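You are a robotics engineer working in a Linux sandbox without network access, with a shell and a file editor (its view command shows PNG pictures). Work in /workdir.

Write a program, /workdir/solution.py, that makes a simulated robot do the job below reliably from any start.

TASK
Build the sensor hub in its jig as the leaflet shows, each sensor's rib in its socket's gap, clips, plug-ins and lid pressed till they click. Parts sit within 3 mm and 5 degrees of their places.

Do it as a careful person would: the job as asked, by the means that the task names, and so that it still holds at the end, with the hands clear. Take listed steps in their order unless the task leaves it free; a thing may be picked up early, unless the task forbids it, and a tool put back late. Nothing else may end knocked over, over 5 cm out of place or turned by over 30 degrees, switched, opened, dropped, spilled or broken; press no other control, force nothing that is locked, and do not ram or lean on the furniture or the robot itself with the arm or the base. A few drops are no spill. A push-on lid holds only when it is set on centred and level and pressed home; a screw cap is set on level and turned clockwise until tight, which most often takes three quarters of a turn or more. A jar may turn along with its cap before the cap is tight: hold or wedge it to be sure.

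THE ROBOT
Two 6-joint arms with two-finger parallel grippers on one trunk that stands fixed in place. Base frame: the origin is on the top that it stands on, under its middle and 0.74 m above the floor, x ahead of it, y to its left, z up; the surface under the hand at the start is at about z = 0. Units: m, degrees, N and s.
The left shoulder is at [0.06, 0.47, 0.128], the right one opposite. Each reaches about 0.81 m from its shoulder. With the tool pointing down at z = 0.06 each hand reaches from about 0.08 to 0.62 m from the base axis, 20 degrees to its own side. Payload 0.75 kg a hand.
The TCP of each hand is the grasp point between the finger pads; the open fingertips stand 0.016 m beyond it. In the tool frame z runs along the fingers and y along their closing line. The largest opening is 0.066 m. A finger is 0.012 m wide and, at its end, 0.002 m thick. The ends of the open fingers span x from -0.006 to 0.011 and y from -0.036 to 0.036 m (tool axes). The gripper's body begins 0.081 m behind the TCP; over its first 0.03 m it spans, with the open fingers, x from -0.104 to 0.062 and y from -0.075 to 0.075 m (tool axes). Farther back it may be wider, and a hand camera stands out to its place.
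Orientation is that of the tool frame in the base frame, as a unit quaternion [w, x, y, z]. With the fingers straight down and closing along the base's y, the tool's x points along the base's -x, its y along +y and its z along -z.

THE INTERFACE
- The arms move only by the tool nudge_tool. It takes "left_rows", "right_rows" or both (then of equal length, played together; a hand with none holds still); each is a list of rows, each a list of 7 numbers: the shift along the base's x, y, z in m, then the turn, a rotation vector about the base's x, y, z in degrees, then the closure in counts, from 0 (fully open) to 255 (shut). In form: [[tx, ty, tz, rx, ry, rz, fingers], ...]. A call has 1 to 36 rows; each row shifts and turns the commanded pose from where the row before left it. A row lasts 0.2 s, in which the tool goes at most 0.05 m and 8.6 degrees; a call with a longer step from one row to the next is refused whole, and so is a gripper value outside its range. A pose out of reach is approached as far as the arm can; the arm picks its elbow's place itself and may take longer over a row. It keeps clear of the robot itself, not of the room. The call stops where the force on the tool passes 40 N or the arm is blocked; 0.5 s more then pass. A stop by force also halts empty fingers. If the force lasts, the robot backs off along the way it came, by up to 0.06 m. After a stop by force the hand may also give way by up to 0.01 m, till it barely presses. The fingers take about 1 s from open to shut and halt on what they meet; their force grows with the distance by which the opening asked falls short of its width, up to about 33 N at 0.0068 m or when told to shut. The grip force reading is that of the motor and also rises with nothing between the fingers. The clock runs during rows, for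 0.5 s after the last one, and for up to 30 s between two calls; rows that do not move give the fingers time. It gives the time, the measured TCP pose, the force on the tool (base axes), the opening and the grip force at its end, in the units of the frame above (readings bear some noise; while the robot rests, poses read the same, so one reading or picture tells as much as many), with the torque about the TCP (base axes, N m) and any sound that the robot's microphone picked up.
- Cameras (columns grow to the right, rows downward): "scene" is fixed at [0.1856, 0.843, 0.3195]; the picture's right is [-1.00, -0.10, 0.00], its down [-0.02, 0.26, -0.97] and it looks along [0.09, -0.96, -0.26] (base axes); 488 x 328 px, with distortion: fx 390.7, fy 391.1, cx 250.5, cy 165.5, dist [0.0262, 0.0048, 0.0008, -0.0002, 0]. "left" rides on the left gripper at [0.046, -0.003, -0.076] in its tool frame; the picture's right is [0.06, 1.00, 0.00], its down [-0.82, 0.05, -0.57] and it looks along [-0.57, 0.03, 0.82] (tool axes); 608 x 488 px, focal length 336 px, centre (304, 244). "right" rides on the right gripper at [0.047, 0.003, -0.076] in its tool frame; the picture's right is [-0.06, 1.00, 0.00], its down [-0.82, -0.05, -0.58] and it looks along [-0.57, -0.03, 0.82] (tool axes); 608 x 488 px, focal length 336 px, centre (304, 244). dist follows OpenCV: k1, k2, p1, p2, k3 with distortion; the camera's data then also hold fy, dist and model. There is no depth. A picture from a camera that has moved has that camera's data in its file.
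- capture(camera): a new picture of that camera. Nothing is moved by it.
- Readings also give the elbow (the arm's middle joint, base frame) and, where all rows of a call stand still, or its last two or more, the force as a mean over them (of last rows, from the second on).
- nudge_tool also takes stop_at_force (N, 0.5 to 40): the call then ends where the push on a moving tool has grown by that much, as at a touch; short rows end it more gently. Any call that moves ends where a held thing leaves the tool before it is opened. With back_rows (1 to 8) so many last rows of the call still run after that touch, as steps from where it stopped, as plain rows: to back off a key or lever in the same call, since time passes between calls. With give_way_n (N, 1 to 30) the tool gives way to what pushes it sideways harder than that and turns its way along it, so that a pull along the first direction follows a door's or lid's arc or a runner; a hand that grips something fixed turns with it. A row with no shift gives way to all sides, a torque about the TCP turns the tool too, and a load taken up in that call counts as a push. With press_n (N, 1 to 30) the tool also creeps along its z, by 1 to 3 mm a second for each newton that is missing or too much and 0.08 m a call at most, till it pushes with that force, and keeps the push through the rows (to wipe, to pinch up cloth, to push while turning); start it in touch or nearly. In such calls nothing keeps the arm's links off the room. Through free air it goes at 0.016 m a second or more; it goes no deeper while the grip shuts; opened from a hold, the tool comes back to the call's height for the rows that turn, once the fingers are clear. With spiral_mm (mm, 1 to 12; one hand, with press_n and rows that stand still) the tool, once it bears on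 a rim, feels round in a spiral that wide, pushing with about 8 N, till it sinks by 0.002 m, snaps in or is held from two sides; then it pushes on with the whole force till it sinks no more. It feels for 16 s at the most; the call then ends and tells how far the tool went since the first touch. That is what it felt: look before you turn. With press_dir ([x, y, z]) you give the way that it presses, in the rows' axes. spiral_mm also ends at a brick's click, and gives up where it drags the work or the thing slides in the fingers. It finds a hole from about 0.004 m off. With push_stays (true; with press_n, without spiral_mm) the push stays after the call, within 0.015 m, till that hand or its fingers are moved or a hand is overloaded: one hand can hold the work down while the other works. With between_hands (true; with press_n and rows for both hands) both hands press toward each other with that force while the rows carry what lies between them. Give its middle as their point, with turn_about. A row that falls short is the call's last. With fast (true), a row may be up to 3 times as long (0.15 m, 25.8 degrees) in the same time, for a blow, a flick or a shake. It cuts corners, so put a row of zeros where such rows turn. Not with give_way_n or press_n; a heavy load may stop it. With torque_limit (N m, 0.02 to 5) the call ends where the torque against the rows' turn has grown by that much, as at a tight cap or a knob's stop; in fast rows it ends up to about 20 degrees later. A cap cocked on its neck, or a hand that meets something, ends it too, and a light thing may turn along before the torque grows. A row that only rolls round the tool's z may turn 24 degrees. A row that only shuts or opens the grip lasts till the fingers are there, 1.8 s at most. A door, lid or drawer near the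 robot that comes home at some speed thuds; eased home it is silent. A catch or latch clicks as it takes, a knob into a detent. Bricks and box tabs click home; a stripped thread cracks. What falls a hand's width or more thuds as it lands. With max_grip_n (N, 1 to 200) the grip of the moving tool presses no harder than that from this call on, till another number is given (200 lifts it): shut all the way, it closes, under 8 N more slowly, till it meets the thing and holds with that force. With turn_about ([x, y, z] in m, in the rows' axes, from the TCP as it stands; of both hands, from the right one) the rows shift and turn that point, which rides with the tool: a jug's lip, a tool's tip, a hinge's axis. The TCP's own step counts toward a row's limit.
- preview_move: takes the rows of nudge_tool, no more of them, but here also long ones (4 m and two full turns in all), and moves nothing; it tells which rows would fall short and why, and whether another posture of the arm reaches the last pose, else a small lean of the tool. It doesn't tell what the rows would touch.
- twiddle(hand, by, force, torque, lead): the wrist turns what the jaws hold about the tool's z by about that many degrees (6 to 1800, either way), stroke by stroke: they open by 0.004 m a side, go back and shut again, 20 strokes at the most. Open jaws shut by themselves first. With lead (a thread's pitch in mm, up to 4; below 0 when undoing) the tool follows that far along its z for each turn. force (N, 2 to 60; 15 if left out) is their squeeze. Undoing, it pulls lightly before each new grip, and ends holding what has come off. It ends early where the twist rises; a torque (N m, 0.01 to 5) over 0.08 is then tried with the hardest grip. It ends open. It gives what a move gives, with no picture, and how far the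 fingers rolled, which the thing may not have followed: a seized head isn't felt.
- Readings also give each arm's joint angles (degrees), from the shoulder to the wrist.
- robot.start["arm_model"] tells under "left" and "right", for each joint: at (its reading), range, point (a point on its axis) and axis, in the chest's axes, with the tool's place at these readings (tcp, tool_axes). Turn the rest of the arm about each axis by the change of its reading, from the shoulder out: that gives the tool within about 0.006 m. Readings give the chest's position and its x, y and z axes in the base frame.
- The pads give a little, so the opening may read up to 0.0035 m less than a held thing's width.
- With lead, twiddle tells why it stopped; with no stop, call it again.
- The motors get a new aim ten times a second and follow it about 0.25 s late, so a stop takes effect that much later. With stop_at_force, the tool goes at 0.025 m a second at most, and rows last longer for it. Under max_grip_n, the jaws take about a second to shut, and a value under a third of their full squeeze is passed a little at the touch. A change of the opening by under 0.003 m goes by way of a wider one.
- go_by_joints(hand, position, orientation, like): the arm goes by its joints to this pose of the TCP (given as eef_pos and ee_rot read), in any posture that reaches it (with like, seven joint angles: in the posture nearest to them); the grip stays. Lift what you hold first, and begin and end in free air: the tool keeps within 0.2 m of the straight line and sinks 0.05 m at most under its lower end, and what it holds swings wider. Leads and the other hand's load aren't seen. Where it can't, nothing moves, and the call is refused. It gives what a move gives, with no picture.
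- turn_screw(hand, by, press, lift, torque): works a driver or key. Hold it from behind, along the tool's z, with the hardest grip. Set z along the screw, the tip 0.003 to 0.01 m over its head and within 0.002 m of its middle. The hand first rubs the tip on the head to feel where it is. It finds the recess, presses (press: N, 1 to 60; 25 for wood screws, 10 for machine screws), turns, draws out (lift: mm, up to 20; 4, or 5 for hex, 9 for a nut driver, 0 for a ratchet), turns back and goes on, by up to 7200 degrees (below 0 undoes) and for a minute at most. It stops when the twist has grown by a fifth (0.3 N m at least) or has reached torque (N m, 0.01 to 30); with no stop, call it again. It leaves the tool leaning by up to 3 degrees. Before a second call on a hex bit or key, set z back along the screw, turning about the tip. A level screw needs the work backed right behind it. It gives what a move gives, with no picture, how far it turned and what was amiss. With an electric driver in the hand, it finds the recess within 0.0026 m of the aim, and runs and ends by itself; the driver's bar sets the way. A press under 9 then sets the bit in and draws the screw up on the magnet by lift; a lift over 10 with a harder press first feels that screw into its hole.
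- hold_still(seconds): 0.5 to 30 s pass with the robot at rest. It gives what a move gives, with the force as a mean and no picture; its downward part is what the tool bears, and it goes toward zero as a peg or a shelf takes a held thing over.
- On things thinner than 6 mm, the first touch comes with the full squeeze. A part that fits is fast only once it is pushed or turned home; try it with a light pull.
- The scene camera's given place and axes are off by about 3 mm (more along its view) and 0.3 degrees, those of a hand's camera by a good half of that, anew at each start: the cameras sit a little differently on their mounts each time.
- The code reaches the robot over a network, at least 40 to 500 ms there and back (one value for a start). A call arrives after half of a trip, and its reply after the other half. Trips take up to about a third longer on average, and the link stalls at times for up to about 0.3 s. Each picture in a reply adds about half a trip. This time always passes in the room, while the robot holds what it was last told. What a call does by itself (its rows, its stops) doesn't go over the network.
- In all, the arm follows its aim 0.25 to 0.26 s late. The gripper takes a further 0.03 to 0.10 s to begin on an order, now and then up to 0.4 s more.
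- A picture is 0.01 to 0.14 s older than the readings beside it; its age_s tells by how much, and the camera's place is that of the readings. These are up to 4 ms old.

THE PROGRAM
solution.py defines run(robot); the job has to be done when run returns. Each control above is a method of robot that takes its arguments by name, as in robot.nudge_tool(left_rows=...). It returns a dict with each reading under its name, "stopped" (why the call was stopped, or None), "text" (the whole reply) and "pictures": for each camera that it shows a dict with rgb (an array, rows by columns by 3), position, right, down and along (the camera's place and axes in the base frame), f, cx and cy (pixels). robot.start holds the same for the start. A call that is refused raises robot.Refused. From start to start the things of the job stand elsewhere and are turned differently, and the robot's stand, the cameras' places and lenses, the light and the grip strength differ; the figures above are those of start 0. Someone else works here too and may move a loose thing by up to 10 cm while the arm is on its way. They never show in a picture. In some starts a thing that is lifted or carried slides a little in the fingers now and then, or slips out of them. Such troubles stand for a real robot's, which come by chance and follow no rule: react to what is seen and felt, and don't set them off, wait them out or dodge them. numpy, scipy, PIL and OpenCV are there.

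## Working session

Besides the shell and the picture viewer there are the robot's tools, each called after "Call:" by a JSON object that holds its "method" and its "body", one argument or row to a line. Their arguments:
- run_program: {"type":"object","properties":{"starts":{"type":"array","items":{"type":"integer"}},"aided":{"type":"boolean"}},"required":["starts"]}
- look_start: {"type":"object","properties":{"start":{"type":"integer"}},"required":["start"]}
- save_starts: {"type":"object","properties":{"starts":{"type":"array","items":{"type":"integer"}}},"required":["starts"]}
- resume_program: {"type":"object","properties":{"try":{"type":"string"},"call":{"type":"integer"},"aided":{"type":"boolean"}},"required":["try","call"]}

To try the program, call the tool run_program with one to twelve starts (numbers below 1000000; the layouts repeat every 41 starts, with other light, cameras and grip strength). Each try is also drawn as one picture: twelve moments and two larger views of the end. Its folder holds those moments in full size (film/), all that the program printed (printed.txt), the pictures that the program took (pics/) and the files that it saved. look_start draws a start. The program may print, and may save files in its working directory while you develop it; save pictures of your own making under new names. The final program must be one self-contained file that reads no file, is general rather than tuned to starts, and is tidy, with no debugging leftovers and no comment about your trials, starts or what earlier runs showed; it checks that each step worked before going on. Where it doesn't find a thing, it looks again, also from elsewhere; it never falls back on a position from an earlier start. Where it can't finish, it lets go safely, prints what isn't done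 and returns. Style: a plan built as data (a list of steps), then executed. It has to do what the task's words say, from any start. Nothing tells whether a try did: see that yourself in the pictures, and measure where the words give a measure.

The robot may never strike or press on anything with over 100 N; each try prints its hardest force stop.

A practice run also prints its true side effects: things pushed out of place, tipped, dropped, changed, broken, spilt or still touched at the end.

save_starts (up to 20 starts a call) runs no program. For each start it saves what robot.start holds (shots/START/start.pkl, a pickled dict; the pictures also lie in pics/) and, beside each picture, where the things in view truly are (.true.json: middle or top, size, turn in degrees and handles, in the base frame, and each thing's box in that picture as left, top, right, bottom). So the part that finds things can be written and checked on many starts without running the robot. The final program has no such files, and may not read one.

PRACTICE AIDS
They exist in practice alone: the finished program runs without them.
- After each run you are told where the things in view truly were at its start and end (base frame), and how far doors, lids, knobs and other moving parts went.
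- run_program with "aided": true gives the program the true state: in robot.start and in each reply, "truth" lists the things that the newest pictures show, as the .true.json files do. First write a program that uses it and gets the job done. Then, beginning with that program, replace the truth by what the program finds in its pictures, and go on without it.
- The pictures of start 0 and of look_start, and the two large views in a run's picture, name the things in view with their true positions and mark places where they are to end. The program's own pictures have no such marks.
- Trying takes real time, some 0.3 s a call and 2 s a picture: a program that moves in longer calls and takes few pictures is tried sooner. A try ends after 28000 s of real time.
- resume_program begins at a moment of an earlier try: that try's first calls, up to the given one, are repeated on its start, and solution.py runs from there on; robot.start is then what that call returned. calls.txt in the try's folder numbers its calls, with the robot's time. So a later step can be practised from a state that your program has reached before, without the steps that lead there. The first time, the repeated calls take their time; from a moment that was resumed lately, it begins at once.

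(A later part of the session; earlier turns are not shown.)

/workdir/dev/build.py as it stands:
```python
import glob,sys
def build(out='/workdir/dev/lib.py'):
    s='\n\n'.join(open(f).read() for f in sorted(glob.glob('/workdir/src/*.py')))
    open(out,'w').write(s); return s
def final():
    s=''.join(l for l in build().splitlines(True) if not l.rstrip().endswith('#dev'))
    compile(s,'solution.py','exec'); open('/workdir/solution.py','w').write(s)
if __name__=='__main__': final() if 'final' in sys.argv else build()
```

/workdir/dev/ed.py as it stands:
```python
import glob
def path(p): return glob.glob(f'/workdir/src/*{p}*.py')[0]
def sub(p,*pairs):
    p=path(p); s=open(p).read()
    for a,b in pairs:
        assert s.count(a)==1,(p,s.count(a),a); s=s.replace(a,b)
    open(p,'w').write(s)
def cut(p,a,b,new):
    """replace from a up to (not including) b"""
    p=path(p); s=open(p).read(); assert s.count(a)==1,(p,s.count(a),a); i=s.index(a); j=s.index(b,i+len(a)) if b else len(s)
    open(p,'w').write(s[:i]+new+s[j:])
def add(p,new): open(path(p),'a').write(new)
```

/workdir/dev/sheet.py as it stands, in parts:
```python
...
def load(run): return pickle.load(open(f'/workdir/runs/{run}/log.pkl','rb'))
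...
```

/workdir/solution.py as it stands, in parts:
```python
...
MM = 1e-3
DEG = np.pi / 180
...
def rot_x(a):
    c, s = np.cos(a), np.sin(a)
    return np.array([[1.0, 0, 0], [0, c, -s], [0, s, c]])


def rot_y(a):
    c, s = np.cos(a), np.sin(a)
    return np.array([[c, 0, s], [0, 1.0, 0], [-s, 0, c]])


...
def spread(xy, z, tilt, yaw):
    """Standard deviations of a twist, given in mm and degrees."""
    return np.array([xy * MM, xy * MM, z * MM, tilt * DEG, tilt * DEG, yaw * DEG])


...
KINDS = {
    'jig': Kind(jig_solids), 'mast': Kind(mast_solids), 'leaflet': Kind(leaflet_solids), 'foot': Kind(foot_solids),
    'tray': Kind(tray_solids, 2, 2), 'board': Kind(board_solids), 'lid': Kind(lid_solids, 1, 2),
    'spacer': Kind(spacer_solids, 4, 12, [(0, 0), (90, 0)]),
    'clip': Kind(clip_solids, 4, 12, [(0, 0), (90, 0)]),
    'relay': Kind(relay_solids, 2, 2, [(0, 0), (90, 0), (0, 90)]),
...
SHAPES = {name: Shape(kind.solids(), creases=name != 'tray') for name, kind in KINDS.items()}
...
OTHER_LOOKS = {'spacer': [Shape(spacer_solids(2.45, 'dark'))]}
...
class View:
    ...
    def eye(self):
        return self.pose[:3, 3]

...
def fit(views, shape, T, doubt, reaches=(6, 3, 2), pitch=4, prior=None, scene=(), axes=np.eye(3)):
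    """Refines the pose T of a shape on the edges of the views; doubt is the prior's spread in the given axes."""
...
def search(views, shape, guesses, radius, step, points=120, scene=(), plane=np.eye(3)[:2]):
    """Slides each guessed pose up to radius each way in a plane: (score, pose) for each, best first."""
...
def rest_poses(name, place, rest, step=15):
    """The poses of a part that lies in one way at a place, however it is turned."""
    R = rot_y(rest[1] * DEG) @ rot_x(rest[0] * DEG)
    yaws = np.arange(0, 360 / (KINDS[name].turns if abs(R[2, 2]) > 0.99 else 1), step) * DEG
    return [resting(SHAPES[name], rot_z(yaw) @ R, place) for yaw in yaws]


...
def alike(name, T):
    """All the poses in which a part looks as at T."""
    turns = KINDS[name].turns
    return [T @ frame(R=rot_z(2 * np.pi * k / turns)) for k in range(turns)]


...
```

```bash
cd /workdir && awk 'length>128 {print FILENAME": "FNR": "$0}' solution.py
```

```text
solution.py: 1204:     others = [fit(views, shape, found.pose, spread(1, 0.4, 0.5, 2), (3, 2), 3, scene=scene) for shape in OTHER_LOOKS.get(name, [])]
solution.py: 1213:     starts = [T for tilt in tilts for _, T in search(views, SHAPES[name], rest_poses(name, place, tilt), 12 * MM, 1.5 * MM, 50)[:2]]
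solution.py: 1278:     ups = [(rot_y(b * DEG) @ rot_x(a * DEG) @ P[:3, :3])[2] for a, b in KINDS[name].rests or [(0, 0)] for P in alike(name, np.eye(4))]
solution.py: 1375:             swept = [tip + (0, side * (width / 2 + y), 0) for tip in FINGER_END for side in (-1, 1) for y in np.arange(MM, gap, MM)]
solution.py: 1669:     turn = tilt_of(part.pose) if KINDS[part.name].turns > 2 else min(angle_between(part.pose, T) for T in alike(part.name, goal))
solution.py: 1935:         """Gets rid of what is held, and lifts the hands.  A part that has clicked home, or meets the bench early, stays there."""
```

```bash
cd /workdir/dev && python3 - <<'E'
from ed import *
sub('60',("""    others = [fit(views, shape, found.pose, spread(1, 0.4, 0.5, 2), (3, 2), 3, scene=scene) for shape in OTHER_LOOKS.get(name, [])]
""","""    others = [fit(views, shape, found.pose, spread(1, 0.4, 0.5, 2), (3, 2), 3, scene=scene)
              for shape in OTHER_LOOKS.get(name, [])]
"""),("""    starts = [T for tilt in tilts for _, T in search(views, SHAPES[name], rest_poses(name, place, tilt), 12 * MM, 1.5 * MM, 50)[:2]]
""","""    starts = [T for tilt in tilts
              for _, T in search(views, SHAPES[name], rest_poses(name, place, tilt), 12 * MM, 1.5 * MM, 50)[:2]]
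"""),("""    ups = [(rot_y(b * DEG) @ rot_x(a * DEG) @ P[:3, :3])[2] for a, b in KINDS[name].rests or [(0, 0)] for P in alike(name, np.eye(4))]
""","""    ups = [(rot_y(b * DEG) @ rot_x(a * DEG) @ P[:3, :3])[2]
           for a, b in KINDS[name].rests or [(0, 0)] for P in alike(name, np.eye(4))]
"""))
sub('65',("""            swept = [tip + (0, side * (width / 2 + y), 0) for tip in FINGER_END for side in (-1, 1) for y in np.arange(MM, gap, MM)]
""","""            swept = [tip + (0, side * (width / 2 + y), 0)
                     for tip in FINGER_END for side in (-1, 1) for y in np.arange(MM, gap, MM)]
"""))
E
cd .. && python3 dev/build.py && python3 dev/build.py final && python3 -c "import solution; print(len(solution.PLAN))" && cp solution.py v/solution_026.py
```

```text
18
```

Call:
{"method": "run_program", "body": {
  "starts": [300,301,302,303,304,305,306,307,308,309,310,311]
}}

```text
start 300: the program ran to its end; ended at 1239 s after 720 calls; force stops 0; side effects: none; picture: runs/026_start300/film.png
truly, at the start (base frame, m): hub board middle [0.403, 0.123, 0.012], turned -97.0 degrees; white spacer middle [0.113, 0.03, 0.007], turned 5.0 degrees; white spacer middle [0.223, 0.361, 0.007], turned 144.0 degrees; white spacer middle [0.361, -0.098, 0.007], turned -162.0 degrees; white spacer middle [0.151, 0.223, 0.007], turned -48.0 degrees; yellow board clip middle [0.238, 0.099, 0.011], turned -1.0 degrees; yellow board clip middle [0.388, 0.274, 0.007], turned -127.0 degrees; yellow board clip middle [0.097, -0.021, 0.007], turned 48.0 degrees; yellow board clip middle [0.337, 0.357, 0.007], turned -139.0 degrees; flex sensor middle [0.101, -0.099, 0.018], turned 101.0 degrees; flex sensor middle [0.252, -0.484, 0.018], turned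 32.0 degrees; flex sensor middle [0.213, -0.187, 0.018], turned -140.0 degrees; flex sensor middle [0.218, -0.247, 0.022], turned -40.0 degrees; blue relay middle [0.366, 0.008, 0.012], turned -23.0 degrees; blue relay middle [0.477, -0.071, 0.012], turned 77.0 degrees; green terminal block middle [0.369, -0.161, 0.01], turned -64.0 degrees
truly, at the end (base frame, m): hub board middle [0.244, -0.05, 0.039], turned -90.0 degrees; yellow board clip middle [0.28, -0.106, 0.036], turned 15.0 degrees; yellow board clip middle [0.209, 0.006, 0.036], turned -156.0 degrees; yellow board clip middle [0.281, 0.006, 0.036], turned 144.0 degrees; flex sensor middle [0.243, -0.089, 0.047], turned -90.0 degrees; flex sensor middle [0.243, -0.063, 0.047], turned -90.0 degrees; flex sensor middle [0.243, -0.011, 0.047], turned -90.0 degrees; blue relay middle [0.276, -0.02, 0.041], turned -91.0 degrees; green terminal block middle [0.212, -0.03, 0.038], turned -90.0 degrees; hub lid middle [0.245, -0.05, 0.047], turned -90.0 degrees; plug-in tray middle [0.24, -0.315, 0.005], turned -90.0 degrees; spacer tray middle [0.253, 0.193, 0.005], turned -90.0 degrees
The hub is built.

start 301: the program ran to its end; ended at 1184 s after 704 calls; force stops 0; side effects: none; picture: runs/026_start301/film.png
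truly, at the start (base frame, m): hub board middle [0.406, 0.207, 0.012], turned -88.0 degrees; white spacer middle [0.095, 0.172, 0.007], turned 153.0 degrees; white spacer middle [0.118, 0.115, 0.007], turned 112.0 degrees; white spacer middle [0.336, 0.31, 0.007], turned -89.0 degrees; yellow board clip middle [0.323, 0.205, 0.007], turned -155.0 degrees; yellow board clip middle [0.026, 0.159, 0.007], turned -84.0 degrees; yellow board clip middle [0.334, 0.271, 0.007], turned -9.0 degrees; yellow board clip middle [0.418, 0.045, 0.007], turned -46.0 degrees; flex sensor middle [0.432, -0.044, 0.018], turned 179.0 degrees; flex sensor middle [0.086, -0.036, 0.018], turned -85.0 degrees; flex sensor middle [0.319, -0.147, 0.018], turned -177.0 degrees; flex sensor middle [0.239, -0.478, 0.018], turned -133.0 degrees; blue relay middle [0.383, -0.38, 0.012], turned 154.0 degrees; blue relay middle [0.351, 0.029, 0.012], turned -17.0 degrees; green terminal block middle [0.071, -0.253, 0.01], turned -133.0 degrees; red fuse middle [0.191, -0.186, 0.006], turned -31.0 degrees
truly, at the end (base frame, m): hub board middle [0.245, -0.001, 0.039], turned -90.0 degrees; yellow board clip middle [0.281, -0.056, 0.036], turned -52.0 degrees; yellow board clip middle [0.281, 0.056, 0.036], turned -66.0 degrees; yellow board clip middle [0.209, 0.055, 0.036], turned -42.0 degrees; flex sensor middle [0.244, 0.012, 0.047], turned -89.0 degrees; blue relay middle [0.277, 0.029, 0.041], turned -90.0 degrees; red fuse middle [0.213, -0.019, 0.038], turned -90.0 degrees; hub lid middle [0.245, 0.0, 0.047], turned -90.0 degrees; plug-in tray middle [0.246, -0.273, 0.005], turned -86.0 degrees; spacer tray middle [0.24, 0.265, 0.005], turned -90.0 degrees
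The hub is built.

start 302: the program ran to its end; ended at 1140 s after 734 calls; force stops 0; side effects: none; picture: runs/026_start302/film.png
truly, at the start (base frame, m): hub board middle [0.407, 0.06, 0.012], turned -62.0 degrees; white spacer middle [0.118, 0.052, 0.007], turned -29.0 degrees; white spacer middle [0.305, 0.236, 0.007], turned 159.0 degrees; white spacer middle [0.277, 0.3, 0.011], turned 176.0 degrees; white spacer middle [0.102, 0.336, 0.007], turned -45.0 degrees; yellow board clip middle [0.029, 0.067, 0.007], turned -39.0 degrees; yellow board clip middle [0.12, -0.058, 0.007], turned -10.0 degrees; yellow board clip middle [0.442, 0.359, 0.007], turned -169.0 degrees; yellow board clip middle [0.227, 0.077, 0.007], turned -123.0 degrees; flex sensor middle [0.429, -0.078, 0.018], turned -89.0 degrees; flex sensor middle [0.09, -0.325, 0.018], turned -160.0 degrees; flex sensor middle [0.365, -0.441, 0.018], turned -173.0 degrees; flex sensor middle [0.276, -0.239, 0.022], turned 80.0 degrees; blue relay middle [0.12, -0.124, 0.012], turned -124.0 degrees; blue relay middle [0.404, -0.141, 0.012], turned -167.0 degrees; green terminal block middle [0.14, -0.354, 0.01], turned -93.0 degrees
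truly, at the end (base frame, m): hub board middle [0.244, -0.05, 0.039], turned -90.0 degrees; yellow board clip middle [0.28, -0.106, 0.036], turned -50.0 degrees; yellow board clip middle [0.281, 0.006, 0.036], turned -23.0 degrees; yellow board clip middle [0.209, 0.006, 0.036], turned 143.0 degrees; yellow board clip middle [0.208, -0.096, 0.036], turned -136.0 degrees; flex sensor middle [0.243, -0.011, 0.047], turned -90.0 degrees; blue relay middle [0.276, -0.08, 0.041], turned -90.0 degrees; hub lid middle [0.245, -0.05, 0.047], turned 90.0 degrees; plug-in tray middle [0.24, -0.315, 0.005], turned -90.0 degrees; spacer tray middle [0.226, 0.226, 0.005], turned -90.0 degrees
The hub is built.

start 303: the program ran to its end; ended at 1049 s after 691 calls; force stops 0; side effects: none; picture: runs/026_start303/film.png
truly, at the start (base frame, m): hub board middle [0.495, 0.183, 0.012], turned -100.0 degrees; white spacer middle [0.391, 0.265, 0.007], turned -121.0 degrees; white spacer middle [0.531, -0.044, 0.007], turned 12.0 degrees; white spacer middle [0.45, 0.07, 0.007], turned -173.0 degrees; yellow board clip middle [0.146, 0.157, 0.007], turned 148.0 degrees; yellow board clip middle [0.317, 0.115, 0.011], turned 111.0 degrees; yellow board clip middle [0.102, 0.003, 0.007], turned -8.0 degrees; yellow board clip middle [0.399, 0.151, 0.007], turned -145.0 degrees; flex sensor middle [0.146, -0.365, 0.018], turned 19.0 degrees; flex sensor middle [0.374, -0.346, 0.018], turned -170.0 degrees; flex sensor middle [0.342, -0.404, 0.022], turned -161.0 degrees; flex sensor middle [0.147, -0.213, 0.018], turned -74.0 degrees; blue relay middle [0.479, -0.067, 0.012], turned 75.0 degrees; blue relay middle [0.311, -0.35, 0.016], turned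 -115.0 degrees; green terminal block middle [0.105, -0.094, 0.01], turned -125.0 degrees; red fuse middle [0.145, -0.156, 0.002], turned -172.0 degrees
truly, at the end (base frame, m): hub board middle [0.296, -0.05, 0.039], turned -90.0 degrees; yellow board clip middle [0.331, -0.107, 0.036], turned 146.0 degrees; flex sensor middle [0.295, -0.063, 0.047], turned -90.0 degrees; blue relay middle [0.328, -0.08, 0.041], turned 90.0 degrees; hub lid middle [0.295, -0.051, 0.047], turned -90.0 degrees; plug-in tray middle [0.29, -0.315, 0.005], turned -90.0 degrees; spacer tray middle [0.29, 0.215, 0.005], turned -90.0 degrees
The hub is built.

start 304: the program ran to its end; ended at 1079 s after 691 calls; force stops 0; side effects: none; picture: runs/026_start304/film.png
truly, at the start (base frame, m): hub board middle [0.466, 0.294, 0.012], turned -116.0 degrees; white spacer middle [0.379, 0.441, 0.007], turned -79.0 degrees; white spacer middle [0.438, 0.029, 0.007], turned -153.0 degrees; white spacer middle [0.401, 0.049, 0.007], turned 3.0 degrees; yellow board clip middle [0.269, 0.366, 0.011], turned 47.0 degrees; yellow board clip middle [0.35, 0.221, 0.011], turned 116.0 degrees; yellow board clip middle [0.438, 0.169, 0.007], turned 157.0 degrees; flex sensor middle [0.282, -0.286, 0.022], turned -6.0 degrees; flex sensor middle [0.137, -0.05, 0.018], turned -110.0 degrees; flex sensor middle [0.473, -0.4, 0.018], turned 139.0 degrees; flex sensor middle [0.099, -0.268, 0.018], turned -55.0 degrees; blue relay middle [0.184, 0.029, 0.012], turned 11.0 degrees; blue relay middle [0.465, 0.067, 0.012], turned -67.0 degrees; green terminal block middle [0.231, -0.274, 0.014], turned -110.0 degrees; red fuse middle [0.439, -0.321, 0.002], turned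 152.0 degrees; hub lid middle [0.48, -0.198, 0.033], turned -90.0 degrees
truly, at the end (base frame, m): hub board middle [0.294, 0.001, 0.039], turned -90.0 degrees; yellow board clip middle [0.33, 0.056, 0.036], turned 52.0 degrees; yellow board clip middle [0.33, -0.056, 0.036], turned 66.0 degrees; yellow board clip middle [0.258, 0.056, 0.036], turned 129.0 degrees; yellow board clip middle [0.258, -0.046, 0.036], turned -180.0 degrees; flex sensor middle [0.293, 0.04, 0.047], turned -89.0 degrees; blue relay middle [0.326, 0.031, 0.041], turned -92.0 degrees; blue relay middle [0.326, -0.029, 0.041], turned -90.0 degrees; green terminal block middle [0.262, 0.021, 0.038], turned -90.0 degrees; red fuse middle [0.262, -0.017, 0.039], turned 90.0 degrees; hub lid middle [0.294, 0.0, 0.047], turned -90.0 degrees; spacer tray middle [0.29, 0.265, 0.005], turned -90.0 degrees; plug-in tray middle [0.276, -0.252, 0.005], turned -84.0 degrees
The hub is built.

start 305: the program ran to its end; ended at 1208 s after 702 calls; force stops 0; side effects: none; picture: runs/026_start305/film.png
truly, at the start (base frame, m): hub board middle [0.481, 0.391, 0.012], turned -48.0 degrees; white spacer middle [0.432, 0.135, 0.007], turned -69.0 degrees; white spacer middle [0.378, 0.375, 0.007], turned -13.0 degrees; yellow board clip middle [0.319, 0.23, 0.011], turned -125.0 degrees; yellow board clip middle [0.445, 0.171, 0.007], turned 70.0 degrees; yellow board clip middle [0.328, 0.456, 0.007], turned 3.0 degrees; yellow board clip middle [0.095, 0.226, 0.007], turned 102.0 degrees; flex sensor middle [0.44, -0.359, 0.018], turned 26.0 degrees; flex sensor middle [0.399, 0.021, 0.018], turned -166.0 degrees; flex sensor middle [0.189, 0.086, 0.018], turned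 -74.0 degrees; flex sensor middle [0.186, -0.033, 0.018], turned -52.0 degrees; blue relay middle [0.036, -0.13, 0.012], turned -121.0 degrees; blue relay middle [0.512, 0.093, 0.012], turned 177.0 degrees; green terminal block middle [0.099, -0.017, 0.01], turned -113.0 degrees; red fuse middle [0.142, -0.298, 0.002], turned -47.0 degrees; hub lid middle [0.463, -0.133, 0.033], turned -107.0 degrees
truly, at the end (base frame, m): hub board middle [0.294, 0.049, 0.039], turned -90.0 degrees; yellow board clip middle [0.259, 0.003, 0.036], turned -152.0 degrees; yellow board clip middle [0.331, -0.007, 0.036], turned 22.0 degrees; flex sensor middle [0.293, 0.01, 0.047], turned -90.0 degrees; flex sensor middle [0.293, 0.036, 0.047], turned -89.0 degrees; flex sensor middle [0.293, 0.088, 0.047], turned -89.0 degrees; flex sensor middle [0.293, 0.062, 0.047], turned -90.0 degrees; blue relay middle [0.326, 0.019, 0.041], turned 91.0 degrees; blue relay middle [0.327, 0.079, 0.041], turned -90.0 degrees; green terminal block middle [0.263, 0.069, 0.038], turned -90.0 degrees; red fuse middle [0.262, 0.031, 0.038], turned 89.0 degrees; hub lid middle [0.295, 0.049, 0.047], turned -90.0 degrees; spacer tray middle [0.283, 0.306, 0.005], turned -91.0 degrees; plug-in tray middle [0.29, -0.215, 0.005], turned -90.0 degrees
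The hub is built.

start 306: the program ran to its end; ended at 1186 s after 692 calls; force stops 0; side effects: none; picture: runs/026_start306/film.png
truly, at the start (base frame, m): hub board middle [0.602, 0.267, 0.012], turned 162.0 degrees; white spacer middle [0.331, 0.309, 0.011], turned 57.0 degrees; white spacer middle [0.299, 0.153, 0.011], turned -169.0 degrees; yellow board clip middle [0.479, 0.118, 0.007], turned -22.0 degrees; yellow board clip middle [0.448, 0.153, 0.007], turned 123.0 degrees; flex sensor middle [0.302, -0.348, 0.022], turned 62.0 degrees; flex sensor middle [0.139, -0.282, 0.018], turned -130.0 degrees; flex sensor middle [0.221, -0.427, 0.018], turned -7.0 degrees; blue relay middle [0.469, -0.014, 0.012], turned 121.0 degrees; blue relay middle [0.425, -0.148, 0.012], turned 26.0 degrees; green terminal block middle [0.051, -0.114, 0.01], turned -9.0 degrees; red fuse middle [0.147, -0.132, 0.002], turned 30.0 degrees; hub lid middle [0.443, -0.277, 0.033], turned -84.0 degrees; spacer tray middle [0.287, 0.251, 0.005], turned -91.0 degrees; hub base middle [0.295, 0.0, 0.023], turned -90.0 degrees; plug-in tray middle [0.29, -0.265, 0.005], turned -90.0 degrees
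truly, at the end (base frame, m): hub board middle [0.294, 0.0, 0.039], turned -90.0 degrees; yellow board clip middle [0.33, -0.057, 0.036], turned 10.0 degrees; yellow board clip middle [0.258, -0.047, 0.036], turned 88.0 degrees; flex sensor middle [0.292, -0.039, 0.047], turned -90.0 degrees; flex sensor middle [0.292, 0.013, 0.047], turned -89.0 degrees; flex sensor middle [0.292, -0.013, 0.047], turned -90.0 degrees; blue relay middle [0.326, -0.03, 0.041], turned 90.0 degrees; red fuse middle [0.262, -0.018, 0.038], turned 90.0 degrees; hub lid middle [0.294, -0.001, 0.047], turned -90.0 degrees; plug-in tray middle [0.29, -0.265, 0.005], turned -90.0 degrees; spacer tray middle [0.287, 0.251, 0.005], turned -91.0 degrees
Trying again: the spacer is not where it was
The hub is built.

start 307: the program ran to its end; ended at 1444 s after 994 calls; force stops 0; side effects: none; picture: runs/026_start307/film.png
truly, at the start (base frame, m): hub board middle [0.372, 0.128, 0.012], turned 98.0 degrees; white spacer middle [0.453, 0.328, 0.007], turned -105.0 degrees; white spacer middle [0.421, 0.249, 0.007], turned -154.0 degrees; white spacer middle [0.266, 0.404, 0.011], turned -115.0 degrees; white spacer middle [0.025, 0.098, 0.007], turned 32.0 degrees; yellow board clip middle [0.194, 0.396, 0.011], turned 30.0 degrees; yellow board clip middle [-0.029, 0.353, 0.007], turned -42.0 degrees; yellow board clip middle [0.347, 0.247, 0.007], turned 118.0 degrees; flex sensor middle [0.402, 0.019, 0.018], turned 80.0 degrees; flex sensor middle [0.156, -0.325, 0.022], turned 114.0 degrees; flex sensor middle [0.091, -0.146, 0.018], turned 107.0 degrees; blue relay middle [0.014, -0.185, 0.012], turned 8.0 degrees; green terminal block middle [0.352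, -0.3, 0.01], turned 94.0 degrees; red fuse middle [0.238, -0.101, 0.002], turned -141.0 degrees; hub lid middle [0.354, -0.147, 0.033], turned -90.0 degrees; hub leaflet middle [0.562, 0.007, 0.133], turned -89.0 degrees
truly, at the end (base frame, m): hub board middle [0.195, 0.049, 0.039], turned -90.0 degrees; yellow board clip middle [0.231, 0.106, 0.036], turned -54.0 degrees; yellow board clip middle [0.159, 0.004, 0.036], turned -30.0 degrees; yellow board clip middle [0.159, 0.106, 0.036], turned 52.0 degrees; flex sensor middle [0.194, 0.088, 0.047], turned -90.0 degrees; blue relay middle [0.227, 0.079, 0.041], turned 90.0 degrees; green terminal block middle [0.163, 0.069, 0.038], turned -90.0 degrees; red fuse middle [0.163, 0.031, 0.038], turned -91.0 degrees; hub lid middle [0.195, 0.05, 0.047], turned -90.0 degrees; spacer tray middle [0.209, 0.364, 0.005], turned -88.0 degrees; plug-in tray middle [0.202, -0.228, 0.005], turned -94.0 degrees
The hub is built.

start 308: the program ran to its end; ended at 1300 s after 762 calls; force stops 0; side effects: none; picture: runs/026_start308/film.png
truly, at the start (base frame, m): hub board middle [0.471, 0.32, 0.012], turned 174.0 degrees; white spacer middle [0.1, 0.21, 0.007], turned 33.0 degrees; white spacer middle [0.208, 0.131, 0.007], turned 57.0 degrees; white spacer middle [0.344, 0.19, 0.011], turned -9.0 degrees; white spacer middle [0.139, 0.015, 0.007], turned -165.0 degrees; yellow board clip middle [0.252, 0.377, 0.011], turned 112.0 degrees; yellow board clip middle [0.232, 0.286, 0.011], turned -38.0 degrees; yellow board clip middle [0.442, 0.04, 0.007], turned -154.0 degrees; yellow board clip middle [0.413, 0.231, 0.007], turned -55.0 degrees; flex sensor middle [0.173, 0.096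, 0.018], turned 40.0 degrees; flex sensor middle [0.483, -0.07, 0.018], turned -29.0 degrees; flex sensor middle [0.459, -0.33, 0.018], turned -30.0 degrees; flex sensor middle [0.514, -0.347, 0.018], turned 23.0 degrees; blue relay middle [0.256, -0.126, 0.012], turned -37.0 degrees; blue relay middle [0.43, 0.086, 0.012], turned 99.0 degrees; green terminal block middle [0.136, -0.125, 0.01], turned 93.0 degrees
truly, at the end (base frame, m): hub board middle [0.294, 0.0, 0.039], turned -90.0 degrees; yellow board clip middle [0.331, -0.056, 0.036], turned -76.0 degrees; yellow board clip middle [0.259, -0.046, 0.036], turned -100.0 degrees; yellow board clip middle [0.33, 0.056, 0.036], turned 159.0 degrees; yellow board clip middle [0.258, 0.056, 0.036], turned -84.0 degrees; flex sensor middle [0.292, 0.039, 0.047], turned -89.0 degrees; flex sensor middle [0.293, -0.013, 0.047], turned -90.0 degrees; flex sensor middle [0.293, 0.013, 0.047], turned -92.0 degrees; blue relay middle [0.326, -0.03, 0.041], turned -90.0 degrees; blue relay middle [0.326, 0.03, 0.041], turned 88.0 degrees; green terminal block middle [0.262, 0.02, 0.038], turned 90.0 degrees; red fuse middle [0.262, -0.018, 0.038], turned 90.0 degrees; hub lid middle [0.294, 0.0, 0.047], turned -90.0 degrees; spacer tray middle [0.286, 0.275, 0.005], turned -91.0 degrees; plug-in tray middle [0.285, -0.265, 0.005], turned -91.0 degrees
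Trying again: the spacer is not where it was
The hub is built.

start 309: the program ran to its end; ended at 1329 s after 836 calls; force stops 0; side effects: none; picture: runs/026_start309/film.png
truly, at the start (base frame, m): hub board middle [0.451, 0.241, 0.012], turned 92.0 degrees; white spacer middle [0.206, 0.244, 0.011], turned 127.0 degrees; white spacer middle [0.376, 0.157, 0.007], turned 179.0 degrees; white spacer middle [0.147, 0.161, 0.007], turned 163.0 degrees; yellow board clip middle [0.576, 0.117, 0.007], turned 109.0 degrees; yellow board clip middle [0.447, 0.078, 0.007], turned 2.0 degrees; yellow board clip middle [0.317, 0.318, 0.011], turned 24.0 degrees; yellow board clip middle [0.419, 0.019, 0.007], turned -97.0 degrees; flex sensor middle [0.322, -0.218, 0.022], turned 179.0 degrees; flex sensor middle [0.151, -0.039, 0.018], turned 22.0 degrees; flex sensor middle [0.467, -0.215, 0.018], turned -36.0 degrees; flex sensor middle [0.195, -0.259, 0.018], turned 48.0 degrees; blue relay middle [0.222, -0.409, 0.012], turned 70.0 degrees; blue relay middle [0.117, -0.125, 0.012], turned -111.0 degrees; green terminal block middle [0.456, -0.123, 0.01], turned 65.0 degrees; red fuse middle [0.494, -0.072, 0.002], turned 157.0 degrees
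truly, at the end (base frame, m): hub board middle [0.295, -0.001, 0.039], turned -90.0 degrees; yellow board clip middle [0.331, -0.057, 0.036], turned 125.0 degrees; yellow board clip middle [0.259, 0.055, 0.036], turned -3.0 degrees; yellow board clip middle [0.331, 0.055, 0.036], turned -52.0 degrees; flex sensor middle [0.293, 0.038, 0.047], turned -91.0 degrees; blue relay middle [0.327, -0.03, 0.041], turned 91.0 degrees; blue relay middle [0.326, 0.03, 0.041], turned -90.0 degrees; green terminal block middle [0.263, 0.019, 0.038], turned 90.0 degrees; hub lid middle [0.295, -0.001, 0.047], turned -90.0 degrees; spacer tray middle [0.267, 0.283, 0.005], turned -92.0 degrees; plug-in tray middle [0.313, -0.243, 0.005], turned -89.0 degrees
The hub is built.

start 310: the program ran to its end; ended at 1137 s after 750 calls; force stops 0; side effects: none; picture: runs/026_start310/film.png
truly, at the start (base frame, m): hub board middle [0.412, 0.276, 0.012], turned 3.0 degrees; white spacer middle [0.255, 0.321, 0.011], turned -29.0 degrees; white spacer middle [0.014, 0.224, 0.007], turned 122.0 degrees; white spacer middle [0.417, 0.049, 0.007], turned 41.0 degrees; white spacer middle [0.125, 0.132, 0.007], turned -150.0 degrees; yellow board clip middle [0.47, 0.153, 0.007], turned -94.0 degrees; yellow board clip middle [0.289, 0.178, 0.011], turned 165.0 degrees; yellow board clip middle [0.365, 0.081, 0.007], turned 148.0 degrees; yellow board clip middle [0.34, 0.395, 0.007], turned -111.0 degrees; flex sensor middle [0.336, -0.22, 0.018], turned -98.0 degrees; flex sensor middle [0.221, -0.304, 0.022], turned 57.0 degrees; flex sensor middle [0.251, -0.364, 0.022], turned -14.0 degrees; flex sensor middle [0.366, 0.042, 0.018], turned -25.0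 degrees; blue relay middle [0.135, -0.37, 0.016], turned -105.0 degrees; green terminal block middle [0.075, -0.065, 0.01], turned -87.0 degrees; red fuse middle [0.416, -0.083, 0.002], turned 171.0 degrees
truly, at the end (base frame, m): hub board middle [0.245, -0.001, 0.039], turned -90.0 degrees; yellow board clip middle [0.281, -0.056, 0.036], turned -144.0 degrees; yellow board clip middle [0.209, -0.046, 0.036], turned 89.0 degrees; yellow board clip middle [0.28, 0.056, 0.036], turned 148.0 degrees; yellow board clip middle [0.208, 0.056, 0.036], turned -163.0 degrees; flex sensor middle [0.243, 0.038, 0.047], turned -90.0 degrees; flex sensor middle [0.243, -0.04, 0.047], turned -89.0 degrees; flex sensor middle [0.243, -0.014, 0.047], turned -90.0 degrees; flex sensor middle [0.243, 0.012, 0.047], turned -90.0 degrees; blue relay middle [0.276, 0.029, 0.041], turned 89.0 degrees; blue relay middle [0.277, -0.031, 0.041], turned -89.0 degrees; green terminal block middle [0.213, 0.019, 0.038], turned -90.0 degrees; red fuse middle [0.213, -0.019, 0.038], turned 89.0 degrees; hub lid middle [0.245, 0.0, 0.047], turned 90.0 degrees; plug-in tray middle [0.204, -0.282, 0.005], turned -97.0 degrees; spacer tray middle [0.24, 0.265, 0.005], turned -90.0 degrees
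The hub is built.

start 311: the program ran to its end; ended at 1212 s after 804 calls; force stops 0; side effects: none; picture: runs/026_start311/film.png
truly, at the start (base frame, m): hub board middle [0.445, 0.305, 0.012], turned 11.0 degrees; white spacer middle [0.38, 0.109, 0.007], turned -29.0 degrees; white spacer middle [0.415, 0.179, 0.007], turned -9.0 degrees; white spacer middle [0.371, 0.142, 0.007], turned 130.0 degrees; yellow board clip middle [0.381, 0.498, 0.007], turned 22.0 degrees; yellow board clip middle [0.382, 0.073, 0.007], turned 144.0 degrees; yellow board clip middle [0.374, 0.188, 0.007], turned 176.0 degrees; flex sensor middle [0.307, -0.363, 0.018], turned -147.0 degrees; flex sensor middle [0.429, -0.331, 0.018], turned 126.0 degrees; flex sensor middle [0.076, 0.053, 0.018], turned 115.0 degrees; flex sensor middle [0.051, -0.269, 0.018], turned 175.0 degrees; blue relay middle [0.226, -0.26, 0.016], turned 138.0 degrees; blue relay middle [0.393, 0.014, 0.012], turned 2.0 degrees; green terminal block middle [0.122, 0.023, 0.01], turned -156.0 degrees; red fuse middle [0.12, -0.25, 0.002], turned -144.0 degrees; hub lid middle [0.387, -0.18, 0.033], turned -90.0 degrees
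truly, at the end (base frame, m): hub board middle [0.244, 0.049, 0.039], turned -90.0 degrees; yellow board clip middle [0.209, 0.003, 0.036], turned -58.0 degrees; yellow board clip middle [0.281, -0.007, 0.036], turned 176.0 degrees; yellow board clip middle [0.209, 0.105, 0.036], turned 136.0 degrees; yellow board clip middle [0.281, 0.105, 0.036], turned 114.0 degrees; flex sensor middle [0.243, 0.062, 0.047], turned -90.0 degrees; flex sensor middle [0.243, 0.088, 0.047], turned -90.0 degrees; blue relay middle [0.276, 0.019, 0.041], turned 89.0 degrees; blue relay middle [0.276, 0.079, 0.042], turned 89.0 degrees; green terminal block middle [0.212, 0.069, 0.038], turned -90.0 degrees; red fuse middle [0.212, 0.031, 0.039], turned 90.0 degrees; hub lid middle [0.245, 0.049, 0.047], turned -90.0 degrees; spacer tray middle [0.24, 0.315, 0.005], turned -90.0 degrees; plug-in tray middle [0.24, -0.215, 0.005], turned -90.0 degrees
Trying again: the fingers do not get round the fuse
The hub is built.
```

View /workdir/runs/026_start307/film.png

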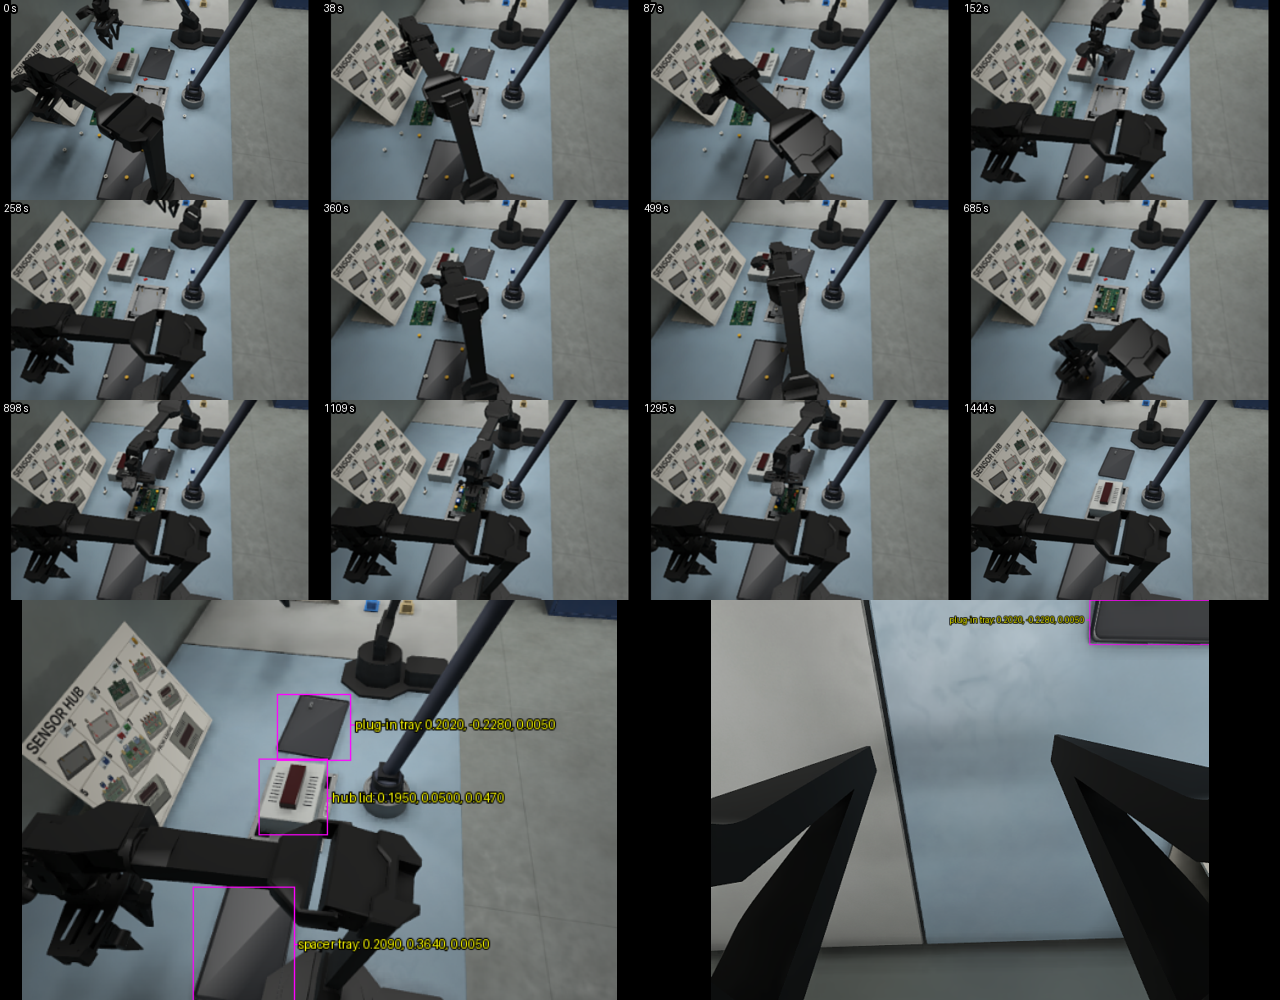

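```bash
cd /workdir; ls runs/026_start307 runs/026_start307/pics | head -20; ls runs/026_start307/pics | tail -8; tail -32 runs/026_start307/calls.txt | cut -c1-200; for s in $(seq 300 311); do echo -n "$s: $(grep -c -i 'snap' runs/026_start$s/calls.txt) $(grep -c -i 'pop' runs/026_start$s/calls.txt); "; done
```

```text
runs/026_start307:
calls.txt
film
film.png
pics
printed.txt
solution.py

runs/026_start307/pics:
000_left.json
000_left.png
000_right.json
000_right.png
000_scene.json
000_scene.png
005_left.json
005_left.png
008_left.json
008_left.png
011_left.json
975_right.json
975_right.png
984_right.json
984_right.png
986_right.json
986_right.png
993_right.json
993_right.png
963 1385.6 s nudge_tool
964 1387.0 s nudge_tool
965 1388.8 s nudge_tool
966 1390.3 s nudge_tool
967 1390.5 s capture
968 1392.2 s nudge_tool
969 1392.6 s preview_move
970 1394.2 s nudge_tool
971 1402.3 s nudge_tool
972 1402.6 s capture
973 1404.2 s nudge_tool
974 1406.0 s nudge_tool
975 1407.8 s nudge_tool
976 1409.2 s nudge_tool
977 1410.8 s nudge_tool
978 1412.4 s nudge_tool
979 1414.0 s nudge_tool
980 1420.3 s nudge_tool
981 1420.6 s capture
982 1422.2 s nudge_tool
983 1423.8 s nudge_tool
984 1425.2 s nudge_tool
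985 1425.5 s capture
986 1427.4 s nudge_tool
987 1429.0 s nudge_tool
988 1430.6 s nudge_tool
989 1432.3 s nudge_tool
990 1433.7 s nudge_tool
991 1435.4 s nudge_tool
992 1437.0 s nudge_tool
993 1437.3 s capture
994 1444.2 s nudge_tool
300: 0 0; 301: 0 0; 302: 0 0; 303: 0 0; 304: 0 0; 305: 0 0; 306: 0 0; 307: 0 0; 308: 0 0; 309: 0 0; 310: 0 0; 311: 0 0; 
```

```bash
cd /workdir && cat > dev/t9.py <<'E'
import glob,json,cv2,numpy as np
C={300:(.245,-.05),301:(.245,0),302:(.245,-.05),303:(.295,-.05),304:(.295,0),305:(.295,.05),306:(.295,0),307:(.195,.05),308:(.295,0),309:(.295,0),310:(.245,0),311:(.245,.05)}
ims=[]
for s,c in C.items():
    for f in sorted(glob.glob(f'runs/026_start{s}/pics/*.png'),key=lambda f:-int(f.split('/')[-1].split('_')[0])):
        j=json.load(open(f[:-4]+'.json')); a=cv2.imread(f); p=np.array(j['position'])
        b,g,r=a.astype(float).transpose(2,0,1)
        if np.hypot(*(p[:2]-c))<.13 and ((g>1.12*r)&(g>1.03*b)&(g>25)).mean()>.02: break
    a=(255*(cv2.resize(a,(456,366),interpolation=cv2.INTER_AREA)/255.)**.7).astype(np.uint8)
    cv2.putText(a,f"{s} {f.split('/')[-1]}",(4,16),0,.5,(0,255,255)); ims.append(a)
cv2.imwrite('v/open_hubs.png',np.vstack([np.hstack(ims[k:k+4]) for k in (0,4,8)]))
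E
python3 dev/t9.py; cmp solution.py v/solution_026.py && cmp solution.py runs/026_start300/solution.py && echo same; grep -n "open(\|pickle\|^import\|^from\|print(" solution.py
```

```text
same
8:import functools
9:import itertools
10:import re
11:from collections import namedtuple
13:import cv2
14:import numpy as np
15:from scipy.spatial.distance import cdist
16:from scipy.spatial.transform import Rotation
1970:                print(f'Trying again: {setback}')
2012:                print(f'While withdrawing: {setback}')
2039:        print('The hub is built.')
2041:        print(f'Stopped: {reason}. Not fitted: ' + ', '.join(step.part for step in PLAN if step not in builder.fitted))
```

View /workdir/v/open_hubs.png

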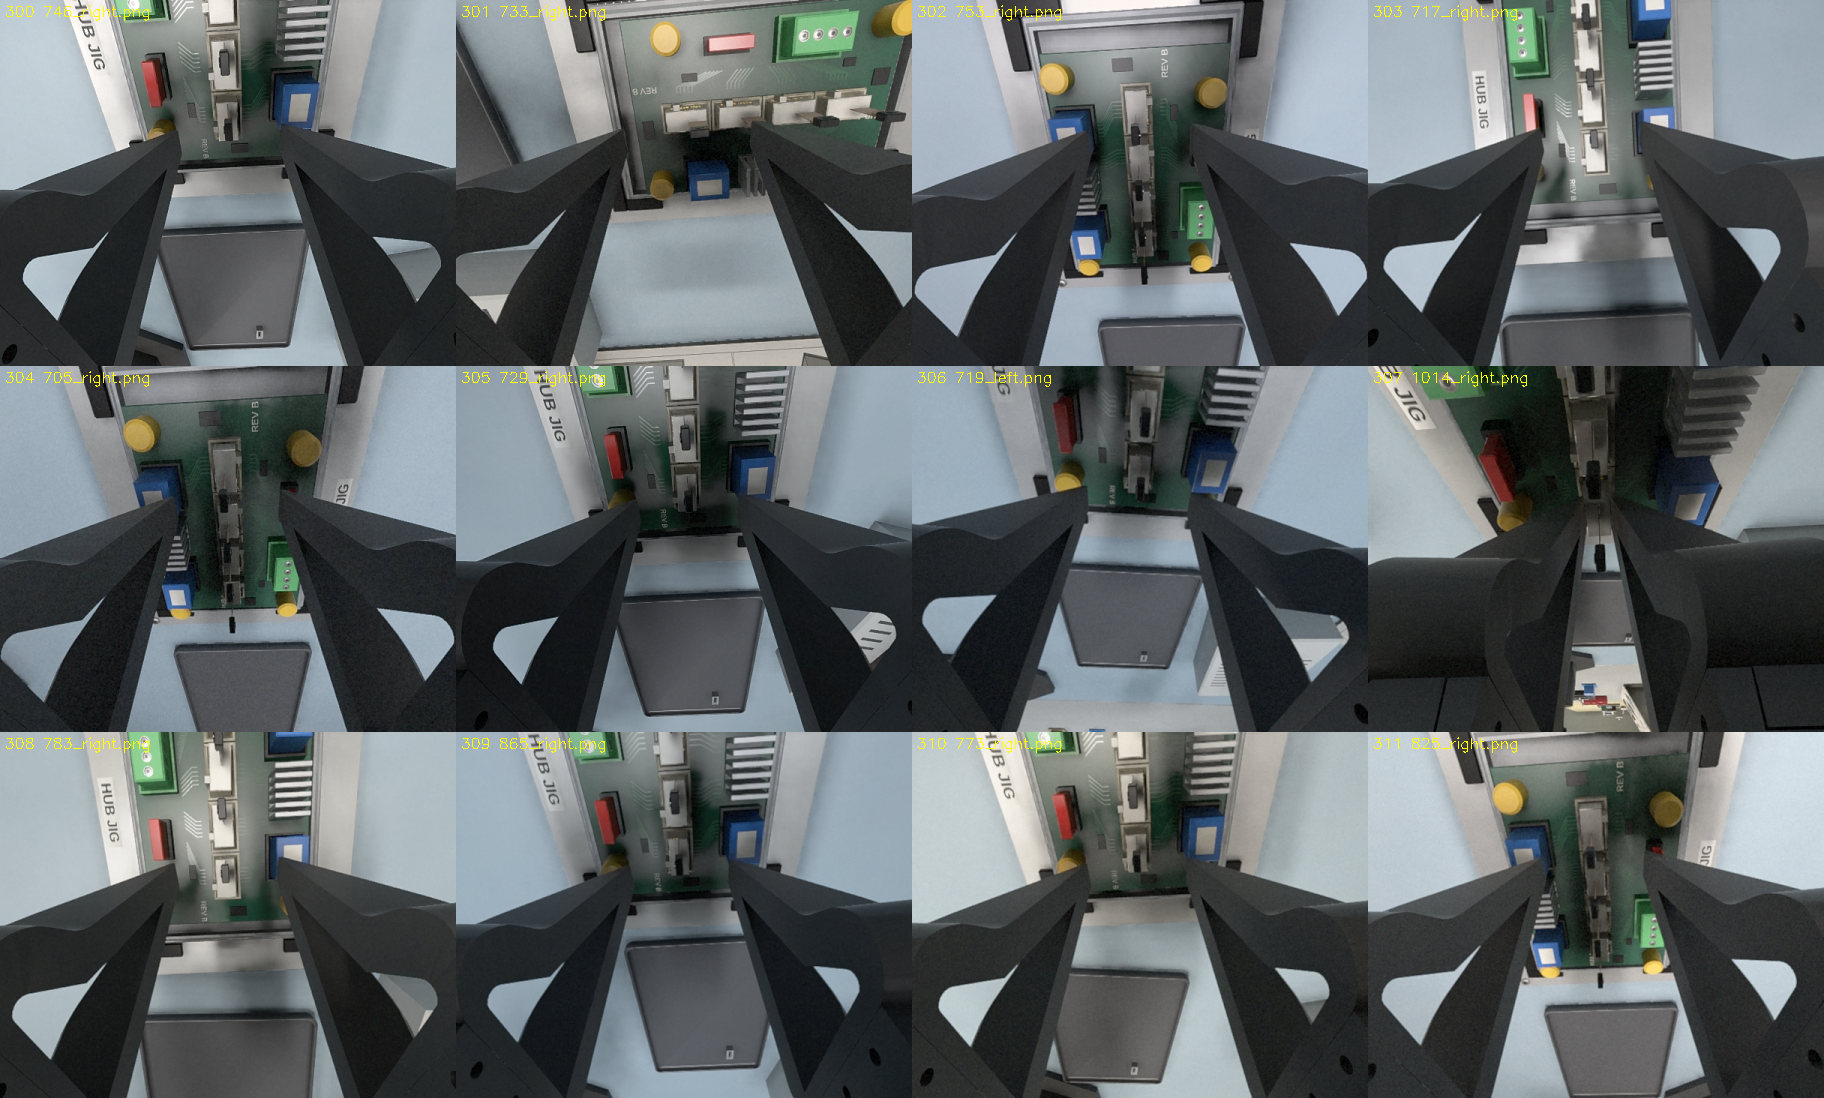

